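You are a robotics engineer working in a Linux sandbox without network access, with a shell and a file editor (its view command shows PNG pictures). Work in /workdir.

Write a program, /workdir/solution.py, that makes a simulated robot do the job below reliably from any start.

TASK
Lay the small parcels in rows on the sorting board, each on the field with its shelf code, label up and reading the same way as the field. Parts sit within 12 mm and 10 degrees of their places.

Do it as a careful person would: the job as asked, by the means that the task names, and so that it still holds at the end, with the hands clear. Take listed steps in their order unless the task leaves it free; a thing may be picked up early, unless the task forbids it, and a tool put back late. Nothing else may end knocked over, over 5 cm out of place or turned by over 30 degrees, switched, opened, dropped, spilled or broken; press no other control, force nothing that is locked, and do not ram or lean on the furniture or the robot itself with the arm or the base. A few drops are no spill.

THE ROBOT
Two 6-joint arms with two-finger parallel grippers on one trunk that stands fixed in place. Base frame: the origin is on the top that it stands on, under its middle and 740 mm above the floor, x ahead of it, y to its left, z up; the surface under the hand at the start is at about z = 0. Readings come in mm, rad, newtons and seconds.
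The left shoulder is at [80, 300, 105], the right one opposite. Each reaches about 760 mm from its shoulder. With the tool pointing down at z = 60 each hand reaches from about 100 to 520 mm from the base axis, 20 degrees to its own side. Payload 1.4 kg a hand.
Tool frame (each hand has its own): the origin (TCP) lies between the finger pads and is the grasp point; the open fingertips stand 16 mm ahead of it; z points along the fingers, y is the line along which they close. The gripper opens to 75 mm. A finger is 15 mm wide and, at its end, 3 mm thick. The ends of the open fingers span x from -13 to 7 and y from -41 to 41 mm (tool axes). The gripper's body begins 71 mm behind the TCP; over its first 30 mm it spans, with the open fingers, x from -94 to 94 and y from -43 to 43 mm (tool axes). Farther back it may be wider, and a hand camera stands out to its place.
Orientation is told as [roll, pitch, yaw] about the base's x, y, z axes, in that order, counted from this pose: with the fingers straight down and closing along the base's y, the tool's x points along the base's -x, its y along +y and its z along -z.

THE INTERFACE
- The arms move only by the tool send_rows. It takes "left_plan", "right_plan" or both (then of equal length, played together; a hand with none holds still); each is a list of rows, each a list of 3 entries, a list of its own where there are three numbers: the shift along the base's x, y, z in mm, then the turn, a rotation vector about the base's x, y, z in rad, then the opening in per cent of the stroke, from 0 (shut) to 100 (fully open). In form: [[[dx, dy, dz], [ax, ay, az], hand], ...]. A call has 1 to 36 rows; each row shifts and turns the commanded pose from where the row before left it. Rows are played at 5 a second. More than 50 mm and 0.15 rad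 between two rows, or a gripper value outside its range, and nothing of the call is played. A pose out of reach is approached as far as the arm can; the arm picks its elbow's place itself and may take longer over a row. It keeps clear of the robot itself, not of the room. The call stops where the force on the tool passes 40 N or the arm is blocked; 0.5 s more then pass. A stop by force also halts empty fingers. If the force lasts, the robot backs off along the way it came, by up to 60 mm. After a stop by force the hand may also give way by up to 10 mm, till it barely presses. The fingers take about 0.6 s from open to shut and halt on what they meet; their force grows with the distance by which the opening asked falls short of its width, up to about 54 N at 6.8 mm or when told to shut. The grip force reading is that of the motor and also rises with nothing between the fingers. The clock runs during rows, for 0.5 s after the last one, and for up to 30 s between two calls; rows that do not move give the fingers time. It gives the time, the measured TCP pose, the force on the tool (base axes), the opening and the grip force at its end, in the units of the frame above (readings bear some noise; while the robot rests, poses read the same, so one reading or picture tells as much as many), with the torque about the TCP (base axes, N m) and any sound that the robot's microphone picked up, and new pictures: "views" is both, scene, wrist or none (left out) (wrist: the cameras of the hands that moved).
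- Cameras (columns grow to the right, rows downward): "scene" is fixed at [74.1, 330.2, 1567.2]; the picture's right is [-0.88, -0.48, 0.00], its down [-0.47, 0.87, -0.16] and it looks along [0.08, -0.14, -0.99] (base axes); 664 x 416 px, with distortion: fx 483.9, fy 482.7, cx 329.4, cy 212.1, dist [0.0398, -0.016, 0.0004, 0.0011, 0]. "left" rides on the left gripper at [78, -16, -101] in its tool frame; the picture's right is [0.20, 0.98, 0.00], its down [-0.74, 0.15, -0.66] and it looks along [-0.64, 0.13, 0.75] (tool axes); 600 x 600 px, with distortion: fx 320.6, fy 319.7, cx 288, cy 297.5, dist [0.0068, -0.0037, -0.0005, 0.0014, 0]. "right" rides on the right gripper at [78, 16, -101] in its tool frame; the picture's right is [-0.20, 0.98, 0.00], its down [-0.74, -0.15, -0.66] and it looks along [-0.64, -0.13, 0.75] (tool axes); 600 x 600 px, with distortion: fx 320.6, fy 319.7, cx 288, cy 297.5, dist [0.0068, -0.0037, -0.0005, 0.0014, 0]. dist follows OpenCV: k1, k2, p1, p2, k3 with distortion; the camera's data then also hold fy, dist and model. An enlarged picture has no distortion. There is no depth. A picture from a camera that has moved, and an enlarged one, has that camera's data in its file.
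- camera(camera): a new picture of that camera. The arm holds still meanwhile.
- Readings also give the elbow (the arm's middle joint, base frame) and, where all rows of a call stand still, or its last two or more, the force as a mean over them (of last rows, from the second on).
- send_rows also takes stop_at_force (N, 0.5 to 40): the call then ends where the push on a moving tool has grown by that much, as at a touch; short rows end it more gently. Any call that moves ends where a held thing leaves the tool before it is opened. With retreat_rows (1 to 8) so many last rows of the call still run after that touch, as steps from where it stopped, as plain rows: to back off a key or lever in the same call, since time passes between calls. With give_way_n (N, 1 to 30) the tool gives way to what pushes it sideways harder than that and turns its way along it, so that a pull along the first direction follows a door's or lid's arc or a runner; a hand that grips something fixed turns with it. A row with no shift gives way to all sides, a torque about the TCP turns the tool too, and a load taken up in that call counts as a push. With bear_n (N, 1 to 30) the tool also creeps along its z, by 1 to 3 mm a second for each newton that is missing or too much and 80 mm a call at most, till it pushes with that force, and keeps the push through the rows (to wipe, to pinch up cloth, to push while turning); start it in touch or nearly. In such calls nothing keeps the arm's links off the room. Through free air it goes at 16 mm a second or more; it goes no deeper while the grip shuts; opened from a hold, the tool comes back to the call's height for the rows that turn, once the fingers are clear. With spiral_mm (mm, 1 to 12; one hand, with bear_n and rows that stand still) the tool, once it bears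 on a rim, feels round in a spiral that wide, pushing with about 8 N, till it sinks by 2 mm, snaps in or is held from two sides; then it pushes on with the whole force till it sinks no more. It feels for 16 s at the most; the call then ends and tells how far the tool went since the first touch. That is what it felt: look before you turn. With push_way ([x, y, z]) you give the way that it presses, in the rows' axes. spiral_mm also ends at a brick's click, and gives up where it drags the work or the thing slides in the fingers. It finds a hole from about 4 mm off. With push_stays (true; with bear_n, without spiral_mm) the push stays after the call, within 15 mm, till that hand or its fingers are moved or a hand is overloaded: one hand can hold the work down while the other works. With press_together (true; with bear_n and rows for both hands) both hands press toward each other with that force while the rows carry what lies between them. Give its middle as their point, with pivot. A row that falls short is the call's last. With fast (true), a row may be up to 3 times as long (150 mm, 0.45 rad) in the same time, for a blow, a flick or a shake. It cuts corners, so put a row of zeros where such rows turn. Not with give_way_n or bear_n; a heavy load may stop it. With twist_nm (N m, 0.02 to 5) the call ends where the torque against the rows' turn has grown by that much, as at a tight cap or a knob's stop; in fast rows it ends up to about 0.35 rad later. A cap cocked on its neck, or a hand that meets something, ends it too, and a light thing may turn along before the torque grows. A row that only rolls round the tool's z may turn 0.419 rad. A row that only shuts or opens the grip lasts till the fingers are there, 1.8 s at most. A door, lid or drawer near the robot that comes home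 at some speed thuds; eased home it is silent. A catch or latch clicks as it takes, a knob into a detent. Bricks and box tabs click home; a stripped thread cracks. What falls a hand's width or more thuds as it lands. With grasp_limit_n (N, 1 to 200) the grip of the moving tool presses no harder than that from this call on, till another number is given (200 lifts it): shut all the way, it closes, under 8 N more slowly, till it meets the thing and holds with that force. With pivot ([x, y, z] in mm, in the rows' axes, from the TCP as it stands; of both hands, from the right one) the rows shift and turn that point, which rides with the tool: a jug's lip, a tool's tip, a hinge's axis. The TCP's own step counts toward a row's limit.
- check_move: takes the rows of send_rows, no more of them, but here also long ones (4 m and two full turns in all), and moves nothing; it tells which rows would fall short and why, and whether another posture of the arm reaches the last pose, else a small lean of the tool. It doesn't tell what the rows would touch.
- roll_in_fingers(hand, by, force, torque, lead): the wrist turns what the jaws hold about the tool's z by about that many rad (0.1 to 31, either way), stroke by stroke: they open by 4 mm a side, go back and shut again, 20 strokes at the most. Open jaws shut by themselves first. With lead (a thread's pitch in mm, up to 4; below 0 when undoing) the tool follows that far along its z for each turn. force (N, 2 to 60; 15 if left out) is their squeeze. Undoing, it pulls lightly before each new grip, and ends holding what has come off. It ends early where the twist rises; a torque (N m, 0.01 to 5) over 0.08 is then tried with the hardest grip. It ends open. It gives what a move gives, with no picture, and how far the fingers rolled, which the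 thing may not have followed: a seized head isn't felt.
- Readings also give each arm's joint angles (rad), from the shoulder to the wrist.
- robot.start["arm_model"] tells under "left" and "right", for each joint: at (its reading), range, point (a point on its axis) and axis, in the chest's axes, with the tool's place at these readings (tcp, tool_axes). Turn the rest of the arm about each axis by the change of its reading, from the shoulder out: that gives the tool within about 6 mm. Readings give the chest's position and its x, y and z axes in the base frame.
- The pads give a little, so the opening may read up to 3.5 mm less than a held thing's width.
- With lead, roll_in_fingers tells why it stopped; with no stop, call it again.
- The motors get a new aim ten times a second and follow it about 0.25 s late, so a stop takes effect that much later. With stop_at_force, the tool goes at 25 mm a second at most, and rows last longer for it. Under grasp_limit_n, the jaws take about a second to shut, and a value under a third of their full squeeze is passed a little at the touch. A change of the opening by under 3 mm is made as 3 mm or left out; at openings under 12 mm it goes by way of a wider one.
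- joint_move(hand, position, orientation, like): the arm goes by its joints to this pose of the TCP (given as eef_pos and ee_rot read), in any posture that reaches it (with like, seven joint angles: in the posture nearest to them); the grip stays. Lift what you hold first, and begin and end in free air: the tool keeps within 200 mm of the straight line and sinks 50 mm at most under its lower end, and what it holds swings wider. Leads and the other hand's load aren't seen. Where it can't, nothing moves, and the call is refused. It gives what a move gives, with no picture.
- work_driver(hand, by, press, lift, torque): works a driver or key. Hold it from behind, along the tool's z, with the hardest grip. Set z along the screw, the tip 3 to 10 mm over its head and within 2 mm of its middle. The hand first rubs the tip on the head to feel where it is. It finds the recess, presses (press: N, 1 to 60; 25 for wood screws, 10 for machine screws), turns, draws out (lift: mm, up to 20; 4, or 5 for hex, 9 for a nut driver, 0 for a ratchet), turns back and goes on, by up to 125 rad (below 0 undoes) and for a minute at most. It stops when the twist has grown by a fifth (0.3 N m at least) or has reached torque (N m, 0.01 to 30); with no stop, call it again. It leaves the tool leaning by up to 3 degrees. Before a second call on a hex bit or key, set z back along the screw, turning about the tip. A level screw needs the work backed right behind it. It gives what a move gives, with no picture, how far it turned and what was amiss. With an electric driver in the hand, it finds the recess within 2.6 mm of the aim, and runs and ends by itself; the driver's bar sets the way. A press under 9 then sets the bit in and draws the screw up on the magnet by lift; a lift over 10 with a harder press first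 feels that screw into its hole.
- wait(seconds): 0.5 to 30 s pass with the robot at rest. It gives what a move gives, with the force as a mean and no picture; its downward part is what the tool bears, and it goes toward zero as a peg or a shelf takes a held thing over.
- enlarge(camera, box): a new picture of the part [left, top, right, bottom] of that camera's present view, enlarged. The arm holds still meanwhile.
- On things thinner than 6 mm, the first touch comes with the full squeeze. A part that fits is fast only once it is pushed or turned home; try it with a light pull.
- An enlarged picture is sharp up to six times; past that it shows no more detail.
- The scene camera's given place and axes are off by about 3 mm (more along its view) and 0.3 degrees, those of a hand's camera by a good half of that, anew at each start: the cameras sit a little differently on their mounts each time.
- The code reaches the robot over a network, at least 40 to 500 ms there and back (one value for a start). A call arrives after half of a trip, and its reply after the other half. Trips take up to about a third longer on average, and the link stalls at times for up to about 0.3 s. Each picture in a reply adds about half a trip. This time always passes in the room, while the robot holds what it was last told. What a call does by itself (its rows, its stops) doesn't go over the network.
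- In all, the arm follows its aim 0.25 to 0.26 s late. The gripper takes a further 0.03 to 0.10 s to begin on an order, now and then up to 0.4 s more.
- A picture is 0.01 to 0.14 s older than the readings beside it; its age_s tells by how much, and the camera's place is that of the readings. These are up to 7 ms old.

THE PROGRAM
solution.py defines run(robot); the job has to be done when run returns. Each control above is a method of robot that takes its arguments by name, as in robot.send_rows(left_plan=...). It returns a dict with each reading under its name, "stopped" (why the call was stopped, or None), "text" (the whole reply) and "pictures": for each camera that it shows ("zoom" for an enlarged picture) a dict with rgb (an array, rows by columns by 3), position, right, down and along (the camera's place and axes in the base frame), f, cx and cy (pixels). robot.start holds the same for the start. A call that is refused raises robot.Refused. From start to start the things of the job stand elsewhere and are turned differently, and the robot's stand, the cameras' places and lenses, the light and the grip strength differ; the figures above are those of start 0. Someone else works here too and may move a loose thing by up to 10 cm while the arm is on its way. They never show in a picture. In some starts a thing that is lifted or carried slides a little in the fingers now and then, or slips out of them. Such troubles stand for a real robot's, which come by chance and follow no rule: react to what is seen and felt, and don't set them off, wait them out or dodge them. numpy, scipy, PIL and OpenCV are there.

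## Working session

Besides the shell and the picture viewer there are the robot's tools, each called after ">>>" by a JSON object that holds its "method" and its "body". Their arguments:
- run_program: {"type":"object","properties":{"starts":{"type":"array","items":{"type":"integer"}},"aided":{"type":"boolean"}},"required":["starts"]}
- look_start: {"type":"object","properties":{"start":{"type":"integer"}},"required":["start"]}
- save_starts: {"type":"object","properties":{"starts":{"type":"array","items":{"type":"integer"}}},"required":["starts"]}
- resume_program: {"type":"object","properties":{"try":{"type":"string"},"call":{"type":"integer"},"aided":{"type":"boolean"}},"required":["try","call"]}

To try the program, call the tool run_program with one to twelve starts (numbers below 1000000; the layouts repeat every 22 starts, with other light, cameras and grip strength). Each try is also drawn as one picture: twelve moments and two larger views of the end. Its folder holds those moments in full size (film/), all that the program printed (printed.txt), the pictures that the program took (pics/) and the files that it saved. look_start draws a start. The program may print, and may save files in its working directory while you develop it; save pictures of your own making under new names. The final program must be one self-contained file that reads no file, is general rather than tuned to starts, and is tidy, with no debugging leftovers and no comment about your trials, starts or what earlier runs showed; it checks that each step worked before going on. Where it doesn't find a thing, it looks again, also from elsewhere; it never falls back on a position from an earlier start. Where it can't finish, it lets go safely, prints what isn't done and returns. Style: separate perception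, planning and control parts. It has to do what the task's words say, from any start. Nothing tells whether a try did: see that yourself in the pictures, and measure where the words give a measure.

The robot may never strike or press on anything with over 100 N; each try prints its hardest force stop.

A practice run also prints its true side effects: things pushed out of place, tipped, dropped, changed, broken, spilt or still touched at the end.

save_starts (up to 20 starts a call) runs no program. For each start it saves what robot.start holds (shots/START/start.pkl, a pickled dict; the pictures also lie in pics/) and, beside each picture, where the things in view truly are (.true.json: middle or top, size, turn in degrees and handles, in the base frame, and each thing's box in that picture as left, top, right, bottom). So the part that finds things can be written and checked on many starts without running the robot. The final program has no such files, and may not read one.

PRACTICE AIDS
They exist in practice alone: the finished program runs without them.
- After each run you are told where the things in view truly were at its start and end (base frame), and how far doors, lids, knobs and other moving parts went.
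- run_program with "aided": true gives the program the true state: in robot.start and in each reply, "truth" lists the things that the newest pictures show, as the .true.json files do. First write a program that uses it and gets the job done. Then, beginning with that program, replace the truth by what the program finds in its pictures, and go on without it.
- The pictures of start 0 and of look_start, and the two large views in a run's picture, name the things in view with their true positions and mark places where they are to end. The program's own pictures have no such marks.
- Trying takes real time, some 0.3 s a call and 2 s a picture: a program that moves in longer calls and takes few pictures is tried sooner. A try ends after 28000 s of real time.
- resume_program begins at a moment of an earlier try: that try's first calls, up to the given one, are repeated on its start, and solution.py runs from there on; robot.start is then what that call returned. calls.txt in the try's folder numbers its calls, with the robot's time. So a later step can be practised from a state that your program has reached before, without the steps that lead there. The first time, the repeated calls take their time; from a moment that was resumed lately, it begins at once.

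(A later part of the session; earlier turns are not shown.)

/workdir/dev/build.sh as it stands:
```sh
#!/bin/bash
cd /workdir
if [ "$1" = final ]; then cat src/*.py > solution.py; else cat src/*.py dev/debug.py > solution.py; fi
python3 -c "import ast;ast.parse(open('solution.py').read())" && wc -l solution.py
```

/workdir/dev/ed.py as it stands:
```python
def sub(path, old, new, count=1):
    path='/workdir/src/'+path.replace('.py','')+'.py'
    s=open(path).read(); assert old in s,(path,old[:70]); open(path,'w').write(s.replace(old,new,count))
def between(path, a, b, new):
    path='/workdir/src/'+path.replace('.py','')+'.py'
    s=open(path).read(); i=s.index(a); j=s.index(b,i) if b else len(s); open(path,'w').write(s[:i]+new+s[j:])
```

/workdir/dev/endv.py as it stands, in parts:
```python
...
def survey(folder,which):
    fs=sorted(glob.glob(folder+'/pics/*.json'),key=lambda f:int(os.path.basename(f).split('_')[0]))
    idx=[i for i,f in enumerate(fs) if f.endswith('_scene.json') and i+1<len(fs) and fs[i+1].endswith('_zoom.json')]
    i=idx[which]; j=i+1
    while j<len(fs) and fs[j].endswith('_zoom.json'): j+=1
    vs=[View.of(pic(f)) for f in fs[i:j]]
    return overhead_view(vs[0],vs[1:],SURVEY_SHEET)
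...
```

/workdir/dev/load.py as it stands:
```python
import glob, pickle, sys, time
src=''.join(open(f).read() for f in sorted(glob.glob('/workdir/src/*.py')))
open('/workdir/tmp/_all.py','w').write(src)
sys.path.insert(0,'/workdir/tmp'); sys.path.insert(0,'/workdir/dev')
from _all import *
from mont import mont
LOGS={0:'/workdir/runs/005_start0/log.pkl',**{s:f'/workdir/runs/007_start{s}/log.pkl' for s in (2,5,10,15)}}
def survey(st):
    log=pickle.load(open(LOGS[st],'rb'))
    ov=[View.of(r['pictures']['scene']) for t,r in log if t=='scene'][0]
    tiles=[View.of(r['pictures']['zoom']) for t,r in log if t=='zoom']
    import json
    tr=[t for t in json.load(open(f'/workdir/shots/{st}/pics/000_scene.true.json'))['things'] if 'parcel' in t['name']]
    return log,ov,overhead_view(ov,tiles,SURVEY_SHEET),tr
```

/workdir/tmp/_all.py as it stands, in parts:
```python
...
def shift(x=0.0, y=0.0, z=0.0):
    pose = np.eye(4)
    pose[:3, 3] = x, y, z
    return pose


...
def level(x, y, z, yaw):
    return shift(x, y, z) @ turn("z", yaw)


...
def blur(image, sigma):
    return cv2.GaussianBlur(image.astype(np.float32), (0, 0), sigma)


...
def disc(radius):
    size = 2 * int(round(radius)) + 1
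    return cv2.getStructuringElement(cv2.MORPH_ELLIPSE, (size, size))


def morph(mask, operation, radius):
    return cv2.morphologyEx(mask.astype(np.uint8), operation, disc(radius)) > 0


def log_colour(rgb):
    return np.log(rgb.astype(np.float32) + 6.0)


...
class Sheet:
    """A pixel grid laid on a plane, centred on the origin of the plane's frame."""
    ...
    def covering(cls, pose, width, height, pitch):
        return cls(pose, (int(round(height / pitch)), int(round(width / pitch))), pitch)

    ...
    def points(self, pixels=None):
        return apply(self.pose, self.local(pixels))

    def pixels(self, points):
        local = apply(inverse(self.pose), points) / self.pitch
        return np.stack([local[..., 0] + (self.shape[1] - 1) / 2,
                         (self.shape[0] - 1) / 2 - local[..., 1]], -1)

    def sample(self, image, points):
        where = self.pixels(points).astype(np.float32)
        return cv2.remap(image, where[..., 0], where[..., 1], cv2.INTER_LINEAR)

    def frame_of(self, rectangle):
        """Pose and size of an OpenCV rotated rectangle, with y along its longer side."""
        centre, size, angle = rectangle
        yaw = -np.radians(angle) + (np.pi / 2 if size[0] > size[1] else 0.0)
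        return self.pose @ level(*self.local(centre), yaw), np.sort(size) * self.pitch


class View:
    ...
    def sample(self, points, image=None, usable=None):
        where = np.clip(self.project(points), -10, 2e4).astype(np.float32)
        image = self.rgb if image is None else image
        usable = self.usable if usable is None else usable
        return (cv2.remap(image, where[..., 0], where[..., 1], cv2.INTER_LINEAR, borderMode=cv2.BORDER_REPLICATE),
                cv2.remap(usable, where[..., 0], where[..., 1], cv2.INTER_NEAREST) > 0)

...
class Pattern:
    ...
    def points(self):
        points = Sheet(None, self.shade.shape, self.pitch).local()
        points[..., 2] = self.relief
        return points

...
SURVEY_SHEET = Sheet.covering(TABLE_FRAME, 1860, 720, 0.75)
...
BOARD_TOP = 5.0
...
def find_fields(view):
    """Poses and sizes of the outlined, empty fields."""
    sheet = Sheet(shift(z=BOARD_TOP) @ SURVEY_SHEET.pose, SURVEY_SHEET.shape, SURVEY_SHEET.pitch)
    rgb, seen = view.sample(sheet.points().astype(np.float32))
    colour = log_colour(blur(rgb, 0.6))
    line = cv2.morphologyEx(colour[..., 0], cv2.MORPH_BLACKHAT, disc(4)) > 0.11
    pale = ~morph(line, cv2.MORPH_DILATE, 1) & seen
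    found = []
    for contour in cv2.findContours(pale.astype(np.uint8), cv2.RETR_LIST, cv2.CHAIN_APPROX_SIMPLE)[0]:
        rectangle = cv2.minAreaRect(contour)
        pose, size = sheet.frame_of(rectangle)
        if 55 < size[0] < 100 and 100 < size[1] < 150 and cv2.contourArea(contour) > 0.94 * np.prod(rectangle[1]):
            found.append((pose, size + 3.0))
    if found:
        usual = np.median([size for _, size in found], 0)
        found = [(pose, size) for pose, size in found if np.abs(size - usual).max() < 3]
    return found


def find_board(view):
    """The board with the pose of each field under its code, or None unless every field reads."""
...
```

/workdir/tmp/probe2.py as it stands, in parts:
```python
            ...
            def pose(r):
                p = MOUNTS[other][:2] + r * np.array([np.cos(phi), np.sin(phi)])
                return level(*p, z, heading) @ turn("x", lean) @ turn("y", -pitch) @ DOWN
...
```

View /workdir/tmp/a.png

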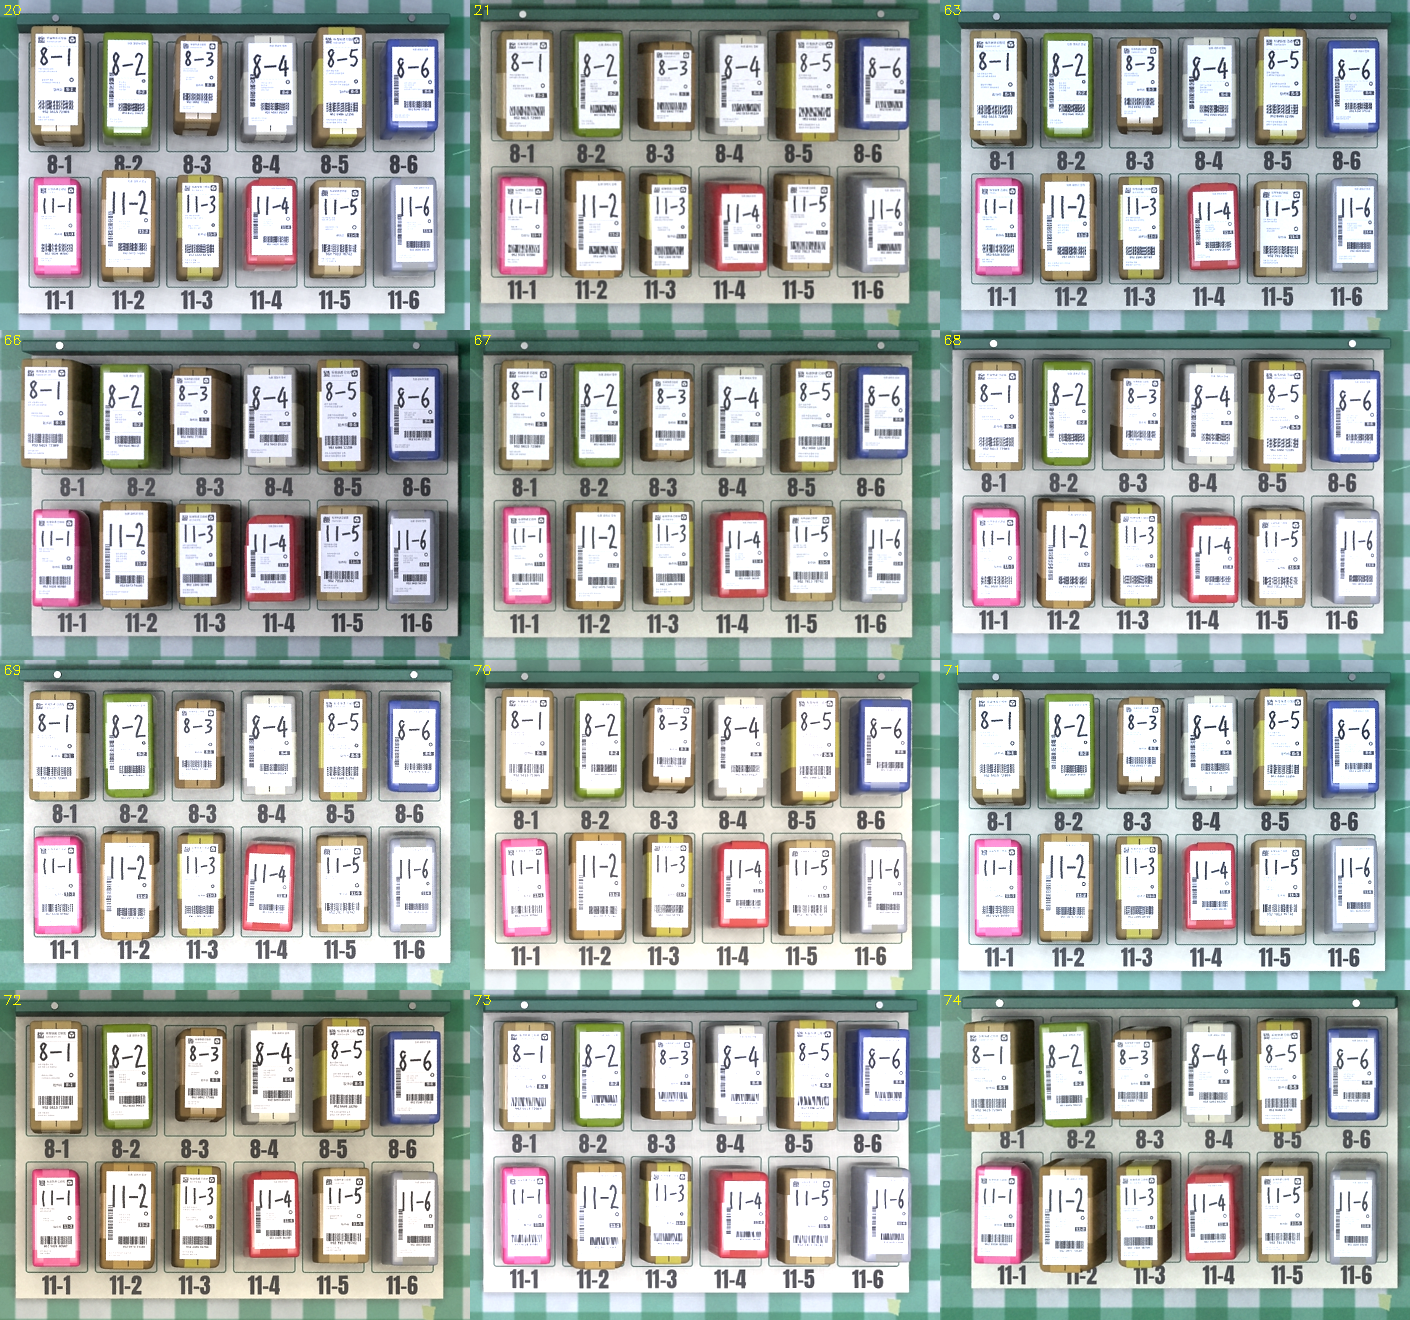

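```bash
cd /workdir && cp solution.py tmp/final_018.py && dev/build.sh
```

```text
2309 solution.py
```

>>> {"method": "run_program", "body": {"starts": [75,76,77,78,79,80,81,82,84,85,86,87], "aided": true}}

```text
start 75: the program ran to its end; ended at 924 s after 413 calls; force stops 0; side effects: none; picture: runs/019_start75/film.png
truly, at the start (base frame, mm): small parcel middle [400.0, 303.0, 25.0], turned -83.0 degrees; small parcel middle [193.0, -441.0, 21.0], turned 7.0 degrees; small parcel middle [183.0, 537.0, 27.0], turned -6.0 degrees; small parcel middle [292.0, -233.0, 27.0], turned 94.0 degrees; small parcel middle [419.0, 421.0, 23.0], turned -61.0 degrees; small parcel middle [415.0, -299.0, 20.0], turned -172.0 degrees; small parcel middle [264.0, 405.0, 17.0], turned -115.0 degrees; small parcel middle [225.0, 312.0, 27.0], turned 76.0 degrees; small parcel middle [368.0, -415.0, 19.0], turned -119.0 degrees; small parcel middle [176.0, -230.0, 24.0], turned -81.0 degrees; small parcel middle [340.0, 544.0, 16.0], turned 5.0 degrees
truly, at the end (base frame, mm): small parcel middle [234.0, -148.0, 30.0], turned 90.0 degrees; small parcel middle [235.0, -76.0, 26.0], turned 90.0 degrees; small parcel middle [236.0, -6.0, 32.0], turned 90.0 degrees; small parcel middle [235.0, 65.0, 23.0], turned 90.0 degrees; small parcel middle [236.0, 136.0, 28.0], turned 90.0 degrees; small parcel middle [237.0, 209.0, 25.0], turned 90.0 degrees; small parcel middle [376.0, -148.0, 22.0], turned 89.0 degrees; small parcel middle [376.0, -76.0, 28.0], turned 90.0 degrees; small parcel middle [376.0, -5.0, 24.0], turned 90.0 degrees; small parcel middle [376.0, 65.0, 29.0], turned 90.0 degrees; small parcel middle [378.0, 137.0, 21.0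], turned 91.0 degrees; small parcel middle [377.0, 208.0, 27.0], turned 90.0 degrees
Looking again: the right arm didn't get through (stopped in row 7 (right hand): the held thing left the tool; the commanded pose is now the measured one).
Looking again: the left arm didn't get through (stopped in row 5 (left hand): the held thing left the tool; the commanded pose is now the measured one).
Every parcel lies on its field.

start 76: the program ran to its end; ended at 600 s after 306 calls; force stops 0; side effects: none; picture: runs/019_start76/film.png
truly, at the start (base frame, mm): small parcel middle [415.0, 107.0, 25.0], turned -77.0 degrees; small parcel middle [203.0, -607.0, 21.0], turned 87.0 degrees; small parcel middle [356.0, 306.0, 27.0], turned -33.0 degrees; small parcel middle [376.0, -438.0, 27.0], turned -86.0 degrees; small parcel middle [425.0, 197.0, 23.0], turned -98.0 degrees; small parcel middle [396.0, -547.0, 20.0], turned 92.0 degrees; small parcel middle [213.0, 205.0, 17.0], turned 78.0 degrees; small parcel middle [156.0, 103.0, 27.0], turned 0.0 degrees; small parcel middle [434.0, -669.0, 19.0], turned -5.0 degrees; small parcel middle [258.0, -434.0, 24.0], turned -96.0 degrees; small parcel middle [254.0, 323.0, 16.0], turned 21.0 degrees; small parcel middle [145.0, -496.0, 22.0], turned 84.0 degrees
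truly, at the end (base frame, mm): small parcel middle [234.0, -348.0, 30.0], turned 89.0 degrees; small parcel middle [237.0, -275.0, 26.0], turned 90.0 degrees; small parcel middle [235.0, -206.0, 32.0], turned 90.0 degrees; small parcel middle [236.0, -134.0, 23.0], turned 90.0 degrees; small parcel middle [235.0, -64.0, 28.0], turned 90.0 degrees; small parcel middle [233.0, 7.0, 25.0], turned 90.0 degrees; small parcel middle [378.0, -348.0, 22.0], turned 91.0 degrees; small parcel middle [377.0, -278.0, 28.0], turned 90.0 degrees; small parcel middle [375.0, -203.0, 24.0], turned 90.0 degrees; small parcel middle [376.0, -135.0, 29.0], turned 91.0 degrees; small parcel middle [375.0, -64.0, 21.0], turned 90.0 degrees; small parcel middle [375.0, 7.0, 27.0], turned 90.0 degrees; star plate middle [275.0, 695.0, 11.0], turned 90.0 degrees
Every parcel lies on its field.

start 77: the program ran to its end; ended at 1027 s after 432 calls; force stops 0; side effects: none; picture: runs/019_start77/film.png
truly, at the start (base frame, mm): small parcel middle [395.0, 107.0, 25.0], turned 110.0 degrees; small parcel middle [289.0, -716.0, 21.0], turned 88.0 degrees; small parcel middle [184.0, 221.0, 27.0], turned -178.0 degrees; small parcel middle [357.0, -436.0, 27.0], turned -104.0 degrees; small parcel middle [384.0, 239.0, 23.0], turned -59.0 degrees; small parcel middle [346.0, -572.0, 20.0], turned -97.0 degrees; small parcel middle [208.0, 348.0, 17.0], turned -42.0 degrees; small parcel middle [121.0, 81.0, 27.0], turned 42.0 degrees; small parcel middle [427.0, -694.0, 19.0], turned 139.0 degrees; small parcel middle [184.0, -439.0, 24.0], turned -95.0 degrees; small parcel middle [389.0, 348.0, 16.0], turned -74.0 degrees; small parcel middle [223.0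, -552.0, 22.0], turned -145.0 degrees; star plate middle [275.0, 695.0, 11.0], turned 90.0 degrees
truly, at the end (base frame, mm): small parcel middle [235.0, -347.0, 30.0], turned 90.0 degrees; small parcel middle [237.0, -277.0, 26.0], turned 91.0 degrees; small parcel middle [237.0, -206.0, 32.0], turned 90.0 degrees; small parcel middle [237.0, -136.0, 23.0], turned 90.0 degrees; small parcel middle [234.0, -63.0, 28.0], turned 89.0 degrees; small parcel middle [236.0, 10.0, 25.0], turned 91.0 degrees; small parcel middle [376.0, -348.0, 22.0], turned 90.0 degrees; small parcel middle [378.0, -275.0, 28.0], turned 90.0 degrees; small parcel middle [377.0, -204.0, 24.0], turned 90.0 degrees; small parcel middle [377.0, -136.0, 29.0], turned 90.0 degrees; small parcel middle [377.0, -65.0, 21.0], turned 90.0 degrees; small parcel middle [379.0, 9.0, 27.0], turned 90.0 degrees; star plate middle [275.0, 695.0, 11.0], turned 90.0 degrees; trolley wheel middle [215.0, 835.0, 14.0], turned 90.0 degrees
Looking again: a parcel has moved from under the hand.
Every parcel lies on its field.

start 78: the program ran to its end; ended at 937 s after 414 calls; force stops 0; side effects: none; picture: runs/019_start78/film.png
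truly, at the start (base frame, mm): small parcel middle [422.0, 533.0, 25.0], turned -25.0 degrees; small parcel middle [202.0, -275.0, 21.0], turned -151.0 degrees; small parcel middle [139.0, 629.0, 27.0], turned 25.0 degrees; small parcel middle [425.0, -44.0, 27.0], turned -81.0 degrees; small parcel middle [343.0, 725.0, 23.0], turned -7.0 degrees; small parcel middle [293.0, -136.0, 20.0], turned 82.0 degrees; small parcel middle [312.0, 546.0, 17.0], turned -154.0 degrees; small parcel middle [136.0, 477.0, 27.0], turned 86.0 degrees; small parcel middle [277.0, -58.0, 19.0], turned 88.0 degrees; small parcel middle [112.0, -8.0, 24.0], turned -88.0 degrees; small parcel middle [444.0, 763.0, 16.0], turned -77.0 degrees; small parcel middle [155.0, -137.0, 22.0], turned -117.0 degrees
truly, at the end (base frame, mm): small parcel middle [237.0, 50.0, 30.0], turned 90.0 degrees; small parcel middle [234.0, 124.0, 26.0], turned 90.0 degrees; small parcel middle [238.0, 194.0, 32.0], turned 90.0 degrees; small parcel middle [238.0, 267.0, 23.0], turned 90.0 degrees; small parcel middle [237.0, 337.0, 28.0], turned 90.0 degrees; small parcel middle [237.0, 408.0, 25.0], turned 90.0 degrees; small parcel middle [378.0, 52.0, 22.0], turned 90.0 degrees; small parcel middle [378.0, 123.0, 28.0], turned 90.0 degrees; small parcel middle [376.0, 194.0, 24.0], turned 90.0 degrees; small parcel middle [376.0, 267.0, 29.0], turned 91.0 degrees; small parcel middle [377.0, 336.0, 21.0], turned 90.0 degrees; small parcel middle [376.0, 405.0, 27.0], turned 89.0 degrees
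Looking again: the left arm didn't get through (stopped in row 15 (left hand): the held thing left the tool; the commanded pose is now the measured one).
Looking again: a parcel isn't where it was expected.
Looking again: the right arm didn't get through (out of reach).
Looking again: the left arm didn't get through (stopped in row 6 (left hand): the held thing left the tool; the commanded pose is now the measured one).
Looking again: the left arm didn't get through (stopped in row 5 (left hand): the held thing left the tool; the commanded pose is now the measured one).
Every parcel lies on its field.

start 79: the program ran to its end; ended at 652 s after 315 calls; force stops 0; side effects: none; picture: runs/019_start79/film.png
truly, at the start (base frame, mm): small parcel middle [422.0, 106.0, 25.0], turned 84.0 degrees; small parcel middle [265.0, -630.0, 21.0], turned 100.0 degrees; small parcel middle [211.0, 311.0, 27.0], turned 170.0 degrees; small parcel middle [275.0, -440.0, 27.0], turned -135.0 degrees; small parcel middle [330.0, 358.0, 23.0], turned -69.0 degrees; small parcel middle [428.0, -519.0, 20.0], turned 100.0 degrees; small parcel middle [141.0, 133.0, 17.0], turned 140.0 degrees; small parcel middle [265.0, 100.0, 27.0], turned 66.0 degrees; small parcel middle [396.0, -599.0, 19.0], turned 93.0 degrees; small parcel middle [94.0, -471.0, 24.0], turned 115.0 degrees; small parcel middle [393.0, 229.0, 16.0], turned -53.0 degrees; small parcel middle [386.0, -707.0, 22.0], turned 137.0 degrees; star plate middle [275.0, 695.0, 11.0], turned 90.0 degrees
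truly, at the end (base frame, mm): small parcel middle [238.0, -349.0, 30.0], turned 90.0 degrees; small parcel middle [238.0, -276.0, 26.0], turned 91.0 degrees; small parcel middle [236.0, -205.0, 32.0], turned 90.0 degrees; small parcel middle [237.0, -134.0, 23.0], turned 91.0 degrees; small parcel middle [234.0, -62.0, 28.0], turned 89.0 degrees; small parcel middle [236.0, 8.0, 25.0], turned 90.0 degrees; small parcel middle [378.0, -350.0, 22.0], turned 90.0 degrees; small parcel middle [378.0, -277.0, 28.0], turned 90.0 degrees; small parcel middle [377.0, -204.0, 24.0], turned 90.0 degrees; small parcel middle [377.0, -134.0, 29.0], turned 91.0 degrees; small parcel middle [379.0, -63.0, 21.0], turned 90.0 degrees; small parcel middle [377.0, 10.0, 27.0], turned 91.0 degrees; star plate middle [275.0, 695.0, 11.0], turned 90.0 degrees; trolley wheel middle [215.0, 835.0, 14.0], turned 90.0 degrees
Every parcel lies on its field.

start 80: the program ran to its end; ended at 866 s after 355 calls; force stops 0; side effects: none; picture: runs/019_start80/film.png
truly, at the start (base frame, mm): small parcel middle [381.0, 397.0, 25.0], turned 96.0 degrees; small parcel middle [200.0, -278.0, 21.0], turned -119.0 degrees; small parcel middle [66.0, 618.0, 27.0], turned -80.0 degrees; small parcel middle [278.0, -114.0, 27.0], turned -40.0 degrees; small parcel middle [393.0, 511.0, 23.0], turned -110.0 degrees; small parcel middle [414.0, -177.0, 20.0], turned -35.0 degrees; small parcel middle [151.0, 476.0, 17.0], turned -123.0 degrees; small parcel middle [227.0, 381.0, 27.0], turned 0.0 degrees; small parcel middle [373.0, -387.0, 19.0], turned -95.0 degrees; small parcel middle [231.0, -186.0, 24.0], turned -91.0 degrees; small parcel middle [384.0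, 615.0, 16.0], turned -116.0 degrees; small parcel middle [248.0, -417.0, 22.0], turned -85.0 degrees
truly, at the end (base frame, mm): small parcel middle [236.0, -47.0, 30.0], turned 90.0 degrees; small parcel middle [235.0, 26.0, 26.0], turned 90.0 degrees; small parcel middle [238.0, 98.0, 32.0], turned 95.0 degrees; small parcel middle [235.0, 166.0, 23.0], turned 90.0 degrees; small parcel middle [236.0, 238.0, 28.0], turned 89.0 degrees; small parcel middle [235.0, 309.0, 25.0], turned 91.0 degrees; small parcel middle [377.0, -50.0, 22.0], turned 89.0 degrees; small parcel middle [376.0, 23.0, 28.0], turned 90.0 degrees; small parcel middle [379.0, 90.0, 24.0], turned 95.0 degrees; small parcel middle [375.0, 167.0, 29.0], turned 90.0 degrees; small parcel middle [376.0, 235.0, 21.0], turned 88.0 degrees; small parcel middle [374.0, 309.0, 27.0], turned 91.0 degrees
Looking again: a parcel can't be set down.
Every parcel lies on its field.

start 81: the program ran to its end; ended at 794 s after 394 calls; force stops 0; side effects: none; picture: runs/019_start81/film.png
truly, at the start (base frame, mm): small parcel middle [415.0, 309.0, 25.0], turned 97.0 degrees; small parcel middle [426.0, -508.0, 21.0], turned -7.0 degrees; small parcel middle [205.0, 532.0, 27.0], turned -34.0 degrees; small parcel middle [379.0, -228.0, 27.0], turned -83.0 degrees; small parcel middle [375.0, 393.0, 23.0], turned -103.0 degrees; small parcel middle [247.0, -333.0, 20.0], turned -103.0 degrees; small parcel middle [208.0, 371.0, 17.0], turned 68.0 degrees; small parcel middle [306.0, -452.0, 19.0], turned 123.0 degrees; small parcel middle [441.0, -324.0, 24.0], turned 0.0 degrees; small parcel middle [365.0, 533.0, 16.0], turned -92.0 degrees; small parcel middle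 [197.0, -488.0, 22.0], turned -180.0 degrees
truly, at the end (base frame, mm): small parcel middle [237.0, -147.0, 30.0], turned 90.0 degrees; small parcel middle [235.0, -76.0, 26.0], turned 91.0 degrees; small parcel middle [236.0, -7.0, 32.0], turned 89.0 degrees; small parcel middle [235.0, 64.0, 23.0], turned 90.0 degrees; small parcel middle [236.0, 137.0, 28.0], turned 91.0 degrees; small parcel middle [237.0, 208.0, 25.0], turned 90.0 degrees; small parcel middle [377.0, -147.0, 22.0], turned 90.0 degrees; small parcel middle [377.0, -76.0, 28.0], turned 90.0 degrees; small parcel middle [377.0, -6.0, 24.0], turned 90.0 degrees; small parcel middle [378.0, 68.0, 29.0], turned 90.0 degrees; small parcel middle [378.0, 136.0, 21.0], turned 90.0 degrees; small parcel middle [378.0, 208.0, 27.0], turned 90.0 degrees
Looking again: the right arm didn't get through (stopped in row 6 (right hand): the held thing left the tool; the commanded pose is now the measured one).
Every parcel lies on its field.

start 82: the program ran to its end; ended at 683 s after 347 calls; force stops 0; side effects: none; picture: runs/019_start82/film.png
truly, at the start (base frame, mm): small parcel middle [414.0, 206.0, 25.0], turned 110.0 degrees; small parcel middle [232.0, -563.0, 21.0], turned 149.0 degrees; small parcel middle [240.0, 425.0, 27.0], turned 92.0 degrees; small parcel middle [341.0, -319.0, 27.0], turned -180.0 degrees; small parcel middle [405.0, 300.0, 23.0], turned 98.0 degrees; small parcel middle [394.0, -422.0, 20.0], turned -79.0 degrees; small parcel middle [273.0, 333.0, 17.0], turned 108.0 degrees; small parcel middle [200.0, 204.0, 27.0], turned 97.0 degrees; small parcel middle [369.0, -535.0, 19.0], turned -154.0 degrees; small parcel middle [207.0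, -356.0, 24.0], turned -88.0 degrees; small parcel middle [425.0, 435.0, 16.0], turned -48.0 degrees; small parcel middle [219.0, -442.0, 22.0], turned 74.0 degrees
truly, at the end (base frame, mm): small parcel middle [235.0, -248.0, 30.0], turned 90.0 degrees; small parcel middle [235.0, -176.0, 26.0], turned 90.0 degrees; small parcel middle [236.0, -105.0, 32.0], turned 90.0 degrees; small parcel middle [236.0, -34.0, 23.0], turned 91.0 degrees; small parcel middle [236.0, 35.0, 28.0], turned 90.0 degrees; small parcel middle [235.0, 108.0, 25.0], turned 91.0 degrees; small parcel middle [377.0, -248.0, 22.0], turned 90.0 degrees; small parcel middle [376.0, -176.0, 28.0], turned 90.0 degrees; small parcel middle [374.0, -107.0, 24.0], turned 90.0 degrees; small parcel middle [374.0, -35.0, 29.0], turned 90.0 degrees; small parcel middle [376.0, 36.0, 21.0], turned 90.0 degrees; small parcel middle [375.0, 111.0, 27.0], turned 90.0 degrees
Looking again: the left arm didn't get through (stopped in row 13 (left hand): the held thing left the tool; the commanded pose is now the measured one).
Every parcel lies on its field.

start 84: the program ran to its end; ended at 707 s after 316 calls; force stops 0; side effects: none; picture: runs/019_start84/film.png
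truly, at the start (base frame, mm): small parcel middle [372.0, 134.0, 25.0], turned 95.0 degrees; small parcel middle [178.0, -559.0, 21.0], turned 106.0 degrees; small parcel middle [167.0, 334.0, 27.0], turned -78.0 degrees; small parcel middle [407.0, -413.0, 27.0], turned -180.0 degrees; small parcel middle [406.0, 241.0, 23.0], turned -128.0 degrees; small parcel middle [320.0, -535.0, 20.0], turned -34.0 degrees; small parcel middle [269.0, 292.0, 17.0], turned 160.0 degrees; small parcel middle [190.0, 149.0, 27.0], turned -42.0 degrees; small parcel middle [294.0, -408.0, 19.0], turned 2.0 degrees; small parcel middle [204.0, -427.0, 24.0], turned 20.0 degrees; small parcel middle [401.0, 367.0, 16.0], turned 128.0 degrees; small parcel middle [359.0, -654.0, 22.0], turned -114.0 degrees
truly, at the end (base frame, mm): small parcel middle [235.0, -299.0, 30.0], turned 90.0 degrees; small parcel middle [239.0, -225.0, 26.0], turned 90.0 degrees; small parcel middle [235.0, -156.0, 32.0], turned 89.0 degrees; small parcel middle [240.0, -86.0, 23.0], turned 90.0 degrees; small parcel middle [235.0, -12.0, 28.0], turned 90.0 degrees; small parcel middle [237.0, 57.0, 25.0], turned 90.0 degrees; small parcel middle [376.0, -299.0, 22.0], turned 90.0 degrees; small parcel middle [378.0, -227.0, 28.0], turned 90.0 degrees; small parcel middle [376.0, -153.0, 24.0], turned 90.0 degrees; small parcel middle [376.0, -89.0, 29.0], turned 92.0 degrees; small parcel middle [376.0, -16.0, 21.0], turned 90.0 degrees; small parcel middle [375.0, 59.0, 27.0], turned 90.0 degrees; star plate middle [275.0, 745.0, 11.0], turned 90.0 degrees
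Looking again: the left arm didn't get through (stopped in row 5 (left hand): the held thing left the tool; the commanded pose is now the measured one).
Every parcel lies on its field.

start 85: the program ran to its end; ended at 57 s after 85 calls; force stops 0; side effects: none; picture: runs/019_start85/film.png
truly, at the start (base frame, mm): small parcel middle [372.0, 455.0, 25.0], turned 98.0 degrees; small parcel middle [262.0, -369.0, 21.0], turned 151.0 degrees; small parcel middle [430.0, 620.0, 27.0], turned -100.0 degrees; small parcel middle [315.0, -138.0, 27.0], turned -86.0 degrees; small parcel middle [305.0, 562.0, 23.0], turned 94.0 degrees; small parcel middle [402.0, -268.0, 20.0], turned 94.0 degrees; small parcel middle [118.0, 668.0, 17.0], turned 94.0 degrees; small parcel middle [199.0, 396.0, 27.0], turned 90.0 degrees; small parcel middle [401.0, -358.0, 19.0], turned -100.0 degrees; small parcel middle [142.0, -146.0, 24.0], turned -110.0 degrees; small parcel middle [170.0, 512.0, 16.0], turned -107.0 degrees; small parcel middle [266.0, -259.0, 22.0], turned -95.0 degrees; star plate middle [275.0, 995.0, 11.0], turned 90.0 degrees
truly, at the end (base frame, mm): small parcel middle [372.0, 455.0, 25.0], turned 98.0 degrees; small parcel middle [262.0, -369.0, 21.0], turned 151.0 degrees; small parcel middle [430.0, 620.0, 27.0], turned -100.0 degrees; small parcel middle [315.0, -138.0, 27.0], turned -86.0 degrees; small parcel middle [305.0, 562.0, 23.0], turned 94.0 degrees; small parcel middle [402.0, -268.0, 20.0], turned 94.0 degrees; small parcel middle [118.0, 668.0, 17.0], turned 94.0 degrees; small parcel middle [199.0, 396.0, 27.0], turned 90.0 degrees; small parcel middle [401.0, -358.0, 19.0], turned -100.0 degrees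; small parcel middle [142.0, -146.0, 24.0], turned -110.0 degrees; small parcel middle [170.0, 512.0, 16.0], turned -107.0 degrees; small parcel middle [266.0, -259.0, 22.0], turned -95.0 degrees
Looking again: the board's fields can't be made out.
Looking again: the board's fields can't be made out.
Looking again: the board's fields can't be made out.
Nothing is done: the board wasn't found.

start 86: the program ran to its end; ended at 594 s after 314 calls; force stops 0; side effects: none; picture: runs/019_start86/film.png
truly, at the start (base frame, mm): small parcel middle [423.0, 92.0, 25.0], turned -73.0 degrees; small parcel middle [336.0, -720.0, 21.0], turned 95.0 degrees; small parcel middle [242.0, 258.0, 27.0], turned 82.0 degrees; small parcel middle [348.0, -431.0, 27.0], turned -141.0 degrees; small parcel middle [378.0, 184.0, 23.0], turned -76.0 degrees; small parcel middle [458.0, -621.0, 20.0], turned -12.0 degrees; small parcel middle [245.0, 188.0, 17.0], turned 92.0 degrees; small parcel middle [211.0, 96.0, 27.0], turned -178.0 degrees; small parcel middle [339.0, -606.0, 19.0], turned 101.0 degrees; small parcel middle [363.0, -521.0, 24.0], turned 86.0 degrees; small parcel middle [412.0, 290.0, 16.0], turned -104.0 degrees; small parcel middle [102.0, -491.0, 22.0], turned 29.0 degrees; star plate middle [275.0, 695.0, 11.0], turned 90.0 degrees
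truly, at the end (base frame, mm): small parcel middle [236.0, -348.0, 30.0], turned 89.0 degrees; small parcel middle [234.0, -276.0, 26.0], turned 90.0 degrees; small parcel middle [234.0, -206.0, 32.0], turned 89.0 degrees; small parcel middle [235.0, -135.0, 23.0], turned 90.0 degrees; small parcel middle [235.0, -65.0, 28.0], turned 89.0 degrees; small parcel middle [235.0, 10.0, 25.0], turned 90.0 degrees; small parcel middle [378.0, -347.0, 22.0], turned 90.0 degrees; small parcel middle [378.0, -277.0, 28.0], turned 90.0 degrees; small parcel middle [376.0, -204.0, 24.0], turned 90.0 degrees; small parcel middle [374.0, -134.0, 29.0], turned 89.0 degrees; small parcel middle [376.0, -64.0, 21.0], turned 90.0 degrees; small parcel middle [376.0, 8.0, 27.0], turned 90.0 degrees; star plate middle [275.0, 695.0, 11.0], turned 90.0 degrees; trolley wheel middle [215.0, 835.0, 14.0], turned 90.0 degrees
Looking again: a parcel has moved from under the hand.
Every parcel lies on its field.

start 87: the program ran to its end; ended at 788 s after 426 calls; force stops 0; side effects: none; picture: runs/019_start87/film.png
truly, at the start (base frame, mm): small parcel middle [384.0, 364.0, 25.0], turned -122.0 degrees; small parcel middle [233.0, -708.0, 21.0], turned 112.0 degrees; small parcel middle [198.0, 198.0, 27.0], turned 153.0 degrees; small parcel middle [398.0, -422.0, 27.0], turned -180.0 degrees; small parcel middle [441.0, 108.0, 23.0], turned -119.0 degrees; small parcel middle [376.0, -529.0, 20.0], turned 102.0 degrees; small parcel middle [289.0, 232.0, 17.0], turned -170.0 degrees; small parcel middle [268.0, 93.0, 27.0], turned 0.0 degrees; small parcel middle [373.0, -663.0, 19.0], turned -110.0 degrees; small parcel middle [204.0, -441.0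, 24.0], turned -77.0 degrees; small parcel middle [423.0, 233.0, 16.0], turned 173.0 degrees; small parcel middle [143.0, -549.0, 22.0], turned -42.0 degrees; star plate middle [275.0, 695.0, 11.0], turned 90.0 degrees
truly, at the end (base frame, mm): small parcel middle [234.0, -348.0, 30.0], turned 89.0 degrees; small parcel middle [235.0, -277.0, 26.0], turned 90.0 degrees; small parcel middle [237.0, -208.0, 32.0], turned 88.0 degrees; small parcel middle [235.0, -135.0, 23.0], turned 90.0 degrees; small parcel middle [234.0, -61.0, 28.0], turned 90.0 degrees; small parcel middle [235.0, 10.0, 25.0], turned 89.0 degrees; small parcel middle [376.0, -348.0, 22.0], turned 89.0 degrees; small parcel middle [377.0, -277.0, 28.0], turned 90.0 degrees; small parcel middle [376.0, -207.0, 24.0], turned 89.0 degrees; small parcel middle [375.0, -134.0, 29.0], turned 89.0 degrees; small parcel middle [375.0, -65.0, 21.0], turned 90.0 degrees; small parcel middle [376.0, 7.0, 27.0], turned 90.0 degrees; star plate middle [275.0, 695.0, 11.0], turned 90.0 degrees; trolley wheel middle [215.0, 835.0, 14.0], turned 90.0 degrees
Looking again: the right arm didn't get through (stopped in row 8 (right hand): the held thing left the tool; the commanded pose is now the measured one).
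Looking again: the right arm didn't get through (stopped in row 5 (right hand): the held thing left the tool; the commanded pose is now the measured one).
Looking again: a parcel isn't where it was expected.
Looking again: the right arm didn't get through (stopped in row 5 (right hand): the held thing left the tool; the commanded pose is now the measured one).
Looking again: the right arm didn't get through (stopped in row 6 (right hand): the held thing left the tool; the commanded pose is now the measured one).
Every parcel lies on its field.
```

```bash
cd /workdir && cat > tmp/b85.py <<'EOF'
import sys; sys.path.insert(0,'/workdir/dev')
from endv import *
f='/workdir/runs/019_start85'
ims=[]
for k in range(6):
    v=survey(f,k); found=find_fields(v)
    print(k,len(found),[ (p[:2,3].round().tolist(),s.round(1).tolist()) for p,s in found][:14])
    if k==0:
        sh=Sheet.covering(level(310,130,5,np.pi/2),520,380,0.5)
        ims.append(v.sample(sh.points())[0][...,::-1])
cv2.imwrite('/workdir/tmp/a.png',ims[0])
EOF
python3 tmp/b85.py; cat runs/019_start85/pics/000_scene.json 2>/dev/null | head -3; ls runs/019_start85/pics | head
```

```text
0 0 []
1 0 []
2 0 []
3 0 []
4 0 []
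5 0 []
{"position": [389.7, -16.5, 1216.0], "right": [0.5446, 0.8387, 0.0], "down": [0.8098, -0.5258, -0.2601], "along": [-0.2182, 0.1416, -0.9656], "f": 413.7, "cx": 329.4, "cy": 212.1, "fy": 412.6, "dist": [0.0398, -0.016, 0.0004, 0.0011, 0], "model": "radial", "age_s": 0.108}000_left.json
000_left.png
000_right.json
000_right.png
000_scene.json
000_scene.png
003_scene.json
003_scene.png
004_zoom.json
004_zoom.png
```

View /workdir/tmp/a.png

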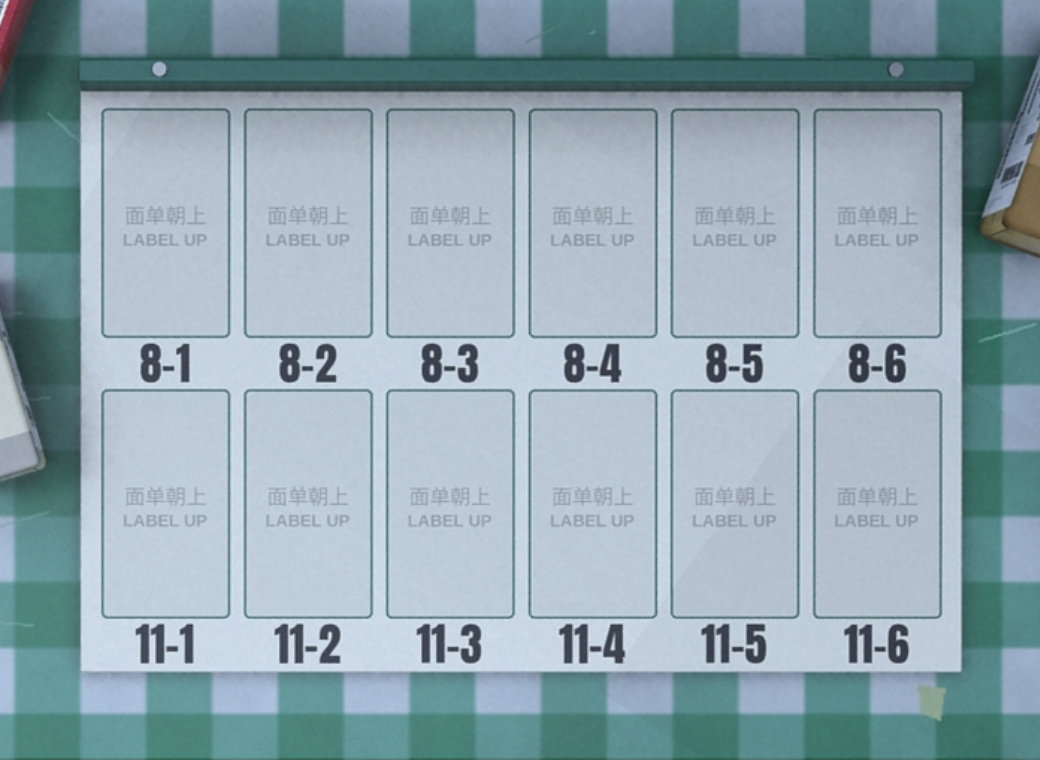

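```bash
cd /workdir && cat > tmp/b85.py <<'EOF'
import sys; sys.path.insert(0,'/workdir/dev')
from endv import *
view=survey('/workdir/runs/019_start85',0)
sheet = Sheet(shift(z=BOARD_TOP) @ SURVEY_SHEET.pose, SURVEY_SHEET.shape, SURVEY_SHEET.pitch)
rgb, seen = view.sample(sheet.points().astype(np.float32))
colour = log_colour(blur(rgb, 0.6))
bh=cv2.morphologyEx(colour[..., 0], cv2.MORPH_BLACKHAT, disc(4))
line = bh > 0.11
pale = ~morph(line, cv2.MORPH_DILATE, 1) & seen
for contour in cv2.findContours(pale.astype(np.uint8), cv2.RETR_LIST, cv2.CHAIN_APPROX_SIMPLE)[0]:
    rectangle = cv2.minAreaRect(contour); pose,size=sheet.frame_of(rectangle)
    if 40<size[0]<120 and 80<size[1]<170: print(pose[:2,3].round(),size.round(1),round(cv2.contourArea(contour)/np.prod(rectangle[1]),3))
c=sheet.pixels(np.array([310,130,5])).astype(int)
w=np.s_[c[1]-250:c[1]+250,c[0]-340:c[0]+340]
cv2.imwrite('/workdir/tmp/a.png',np.hstack([np.clip(bh[w]*500,0,255),pale[w]*255]).astype(np.uint8))
EOF
python3 tmp/b85.py
```

```text
[ 398. -272.] [63.5 97.4] 0.217
[372. 309.] [ 59.2 109.5] 0.99
[372. 238.] [ 59.2 109.5] 0.988
[372. 166.] [ 59.2 109.5] 1.0
[372.  95.] [ 59.2 109.5] 1.0
[372.  24.] [ 59.2 109.5] 0.995
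[372. -47.] [ 59.2 109.5] 0.989
[372. 309.] [ 67.5 117.7] 0.997
[372. 237.] [ 67.5 117.7] 0.997
[372. 166.] [ 68.2 117.7] 0.978
[372.  95.] [ 68.2 117.8] 0.978
[372.  24.] [ 67.5 117.7] 0.997
[372. -47.] [ 67.5 117.8] 0.997
[232. 309.] [ 59.2 109.5] 0.996
[232. 238.] [ 59.2 109.5] 0.991
[232. 166.] [ 59.2 109.5] 0.996
[232.  95.] [ 59.2 109.5] 0.994
[232.  24.] [ 59.2 109.5] 0.984
[232. -47.] [ 59.2 109.5] 0.983
[231. 309.] [ 67.5 117.7] 0.997
[232. 238.] [ 68.2 117.8] 0.986
[232. 167.] [ 67.5 117.8] 0.994
[232.  95.] [ 68.2 117.8] 0.98
[232.  24.] [ 67.5 117.8] 0.997
[232. -47.] [ 67.5 117.8] 0.997
[-15.  -2.] [82.2 88.5] 0.308
```

View /workdir/tmp/a.png

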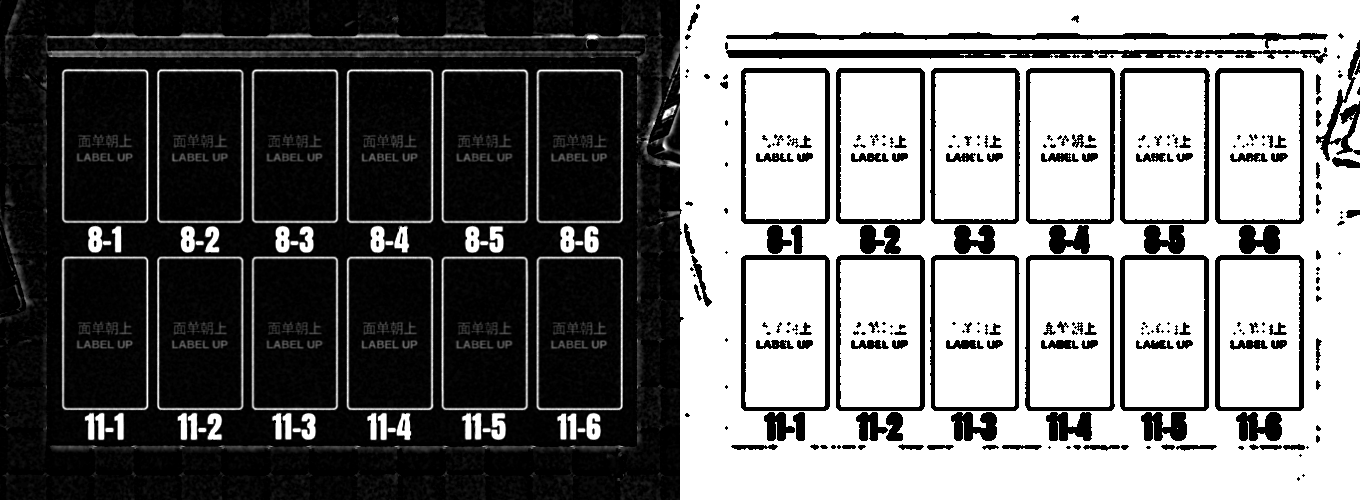

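```bash
cd /workdir && python3 - <<'EOF'
import sys; sys.path.insert(0,'/workdir/dev')
from ed import *
sub('20_table','''    found = []
    for contour in cv2.findContours(pale.astype(np.uint8), cv2.RETR_LIST, cv2.CHAIN_APPROX_SIMPLE)[0]:
        rectangle = cv2.minAreaRect(contour)
        pose, size = sheet.frame_of(rectangle)
        if 55 < size[0] < 100 and 100 < size[1] < 150 and cv2.contourArea(contour) > 0.94 * np.prod(rectangle[1]):
            found.append((pose, size + 3.0))
    if found:
        usual = np.median([size for _, size in found], 0)
        found = [(pose, size) for pose, size in found if np.abs(size - usual).max() < 3]
    return found
''','''    found = []
    for contour in cv2.findContours(pale.astype(np.uint8), cv2.RETR_LIST, cv2.CHAIN_APPROX_SIMPLE)[0]:
        rectangle = cv2.minAreaRect(contour)
        pose, size = sheet.frame_of(rectangle)
        area = -cv2.contourArea(contour, oriented=True)     # Below zero round a hole.
        if 50 < size[0] < 100 and 100 < size[1] < 150 and area > 0.94 * np.prod(rectangle[1]):
            found.append((pose, size + 3.0))
    alike = [[field for field in found if np.abs(field[1] - size).max() < 3] for _, size in found]
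    return max(alike, key=len, default=[])
''')
EOF
cat > dev/t_board.py <<'EOF'
"""Board finder on the first survey of all runs"""
import sys; sys.path.insert(0,'/workdir/dev')
from endv import *
seen=set()
for f in sorted(glob.glob('/workdir/runs/0[12]*_start*'))[::-1]:
    s=f.split('start')[-1]
    if s in seen: continue
    try: v=survey(f,0)
    except Exception as e: continue
    seen.add(s); found=find_fields(v); b=find_board(v)
    ok=b is not None and list(b.fields)==[f'{a}-{k}' for a in (11,8) for k in range(1,7)]
    sz=np.array([x for _,x in found])
    print(s,len(found),sz.min(0).round(1),sz.max(0).round(1),'ok' if ok else ('BAD',b and list(b.fields)),flush=True)
EOF
python3 dev/t_board.py > tmp/board.txt; wc -l tmp/board.txt; grep -c ok tmp/board.txt; grep -v " 12 " tmp/board.txt; grep BAD tmp/board.txt; cut -d' ' -f3- tmp/board.txt | sort | uniq -c | sort -k2 | (head -4; echo; tail -4)
```

```text
72 tmp/board.txt
72
      1 [ 60.8 111. ] [ 61.5 111.8] ok
      1 [ 60.8 111.8] [ 62.2 112.5] ok
      4 [ 61.5 111. ] [ 62.2 111.8] ok
      1 [ 61.5 111. ] [ 62.2 112.3] ok
```

```bash
cd /workdir && for s in 75 77 78 80 81 82 84 86 87; do echo "== $s"; grep -h "SETBACK\|SWEEP\|NOT LOC" runs/019_start$s/trace.txt | cut -c1-90 | tr '\n' ';' | sed 's/SETBACK //g; s/(stopped in row [0-9]* ([a-z]* hand): the held[^;]*/DROP/g'; echo; grep -c "^\[[0-9]*\] MOVE" runs/019_start$s/trace.txt; done
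```

```text
== 75
[23]    NOT LOCATED;[78] the right arm didn't get through DROP;[305]    NOT LOCATED;[313] the left arm didn't get through DROP;[395]    NOT LOCATED;[400]    NOT LOCATED;
25
== 77
[97]    NOT LOCATED;[176]    NOT LOCATED;[232]    NOT LOCATED;[237]    NOT LOCATED;[242] a parcel has moved from under the hand;[338]    NOT LOCATED;[382] SWEEP;[384]    NOT LOCATED;[395]    NOT LOCATED;[413]    NOT LOCATED;[418]    NOT LOCATED;
28
== 78
[23]    NOT LOCATED;[90] the left arm didn't get through DROP;[108]    NOT LOCATED;[167] a parcel isn't where it was expected;[179] the right arm didn't get through (out of reach);[190]    NOT LOCATED;[256] the left arm didn't get through DROP;[367] the left arm didn't get through DROP;[401]    NOT LOCATED;[406]    NOT LOCATED;
25
== 80
[45]    NOT LOCATED;[207] a parcel can't be set down;[249]    NOT LOCATED;[254]    NOT LOCATED;
19
== 81
[23]    NOT LOCATED;[37]    NOT LOCATED;[56]    NOT LOCATED;[167]    NOT LOCATED;[231] the right arm didn't get through DROP;[269]    NOT LOCATED;[274]    NOT LOCATED;[283]    NOT LOCATED;[288]    NOT LOCATED;
22
== 82
[23]    NOT LOCATED;[42]    NOT LOCATED;[167] the left arm didn't get through DROP;[270]    NOT LOCATED;
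20
== 84
[25]    NOT LOCATED;[199]    NOT LOCATED;[244] the left arm didn't get through DROP;[298]    NOT LOCATED;[303]    NOT LOCATED;
18
== 86
[102]    NOT LOCATED;[111]    NOT LOCATED;[147] a parcel has moved from under the hand;[296]    NOT LOCATED;[301]    NOT LOCATED;
18
== 87
[25]    NOT LOCATED;[45]    NOT LOCATED;[60] the right arm didn't get through DROP;[83] the right arm didn't get through DROP;[128] a parcel isn't where it was expected;[166] the right arm didn't get through DROP;[312]    NOT LOCATED;[325] the right arm didn't get through DROP;[348]    NOT LOCATED;[394]    NOT LOCATED;[399]    NOT LOCATED;[408]    NOT LOCATED;[413]    NOT LOCATED;
24
```

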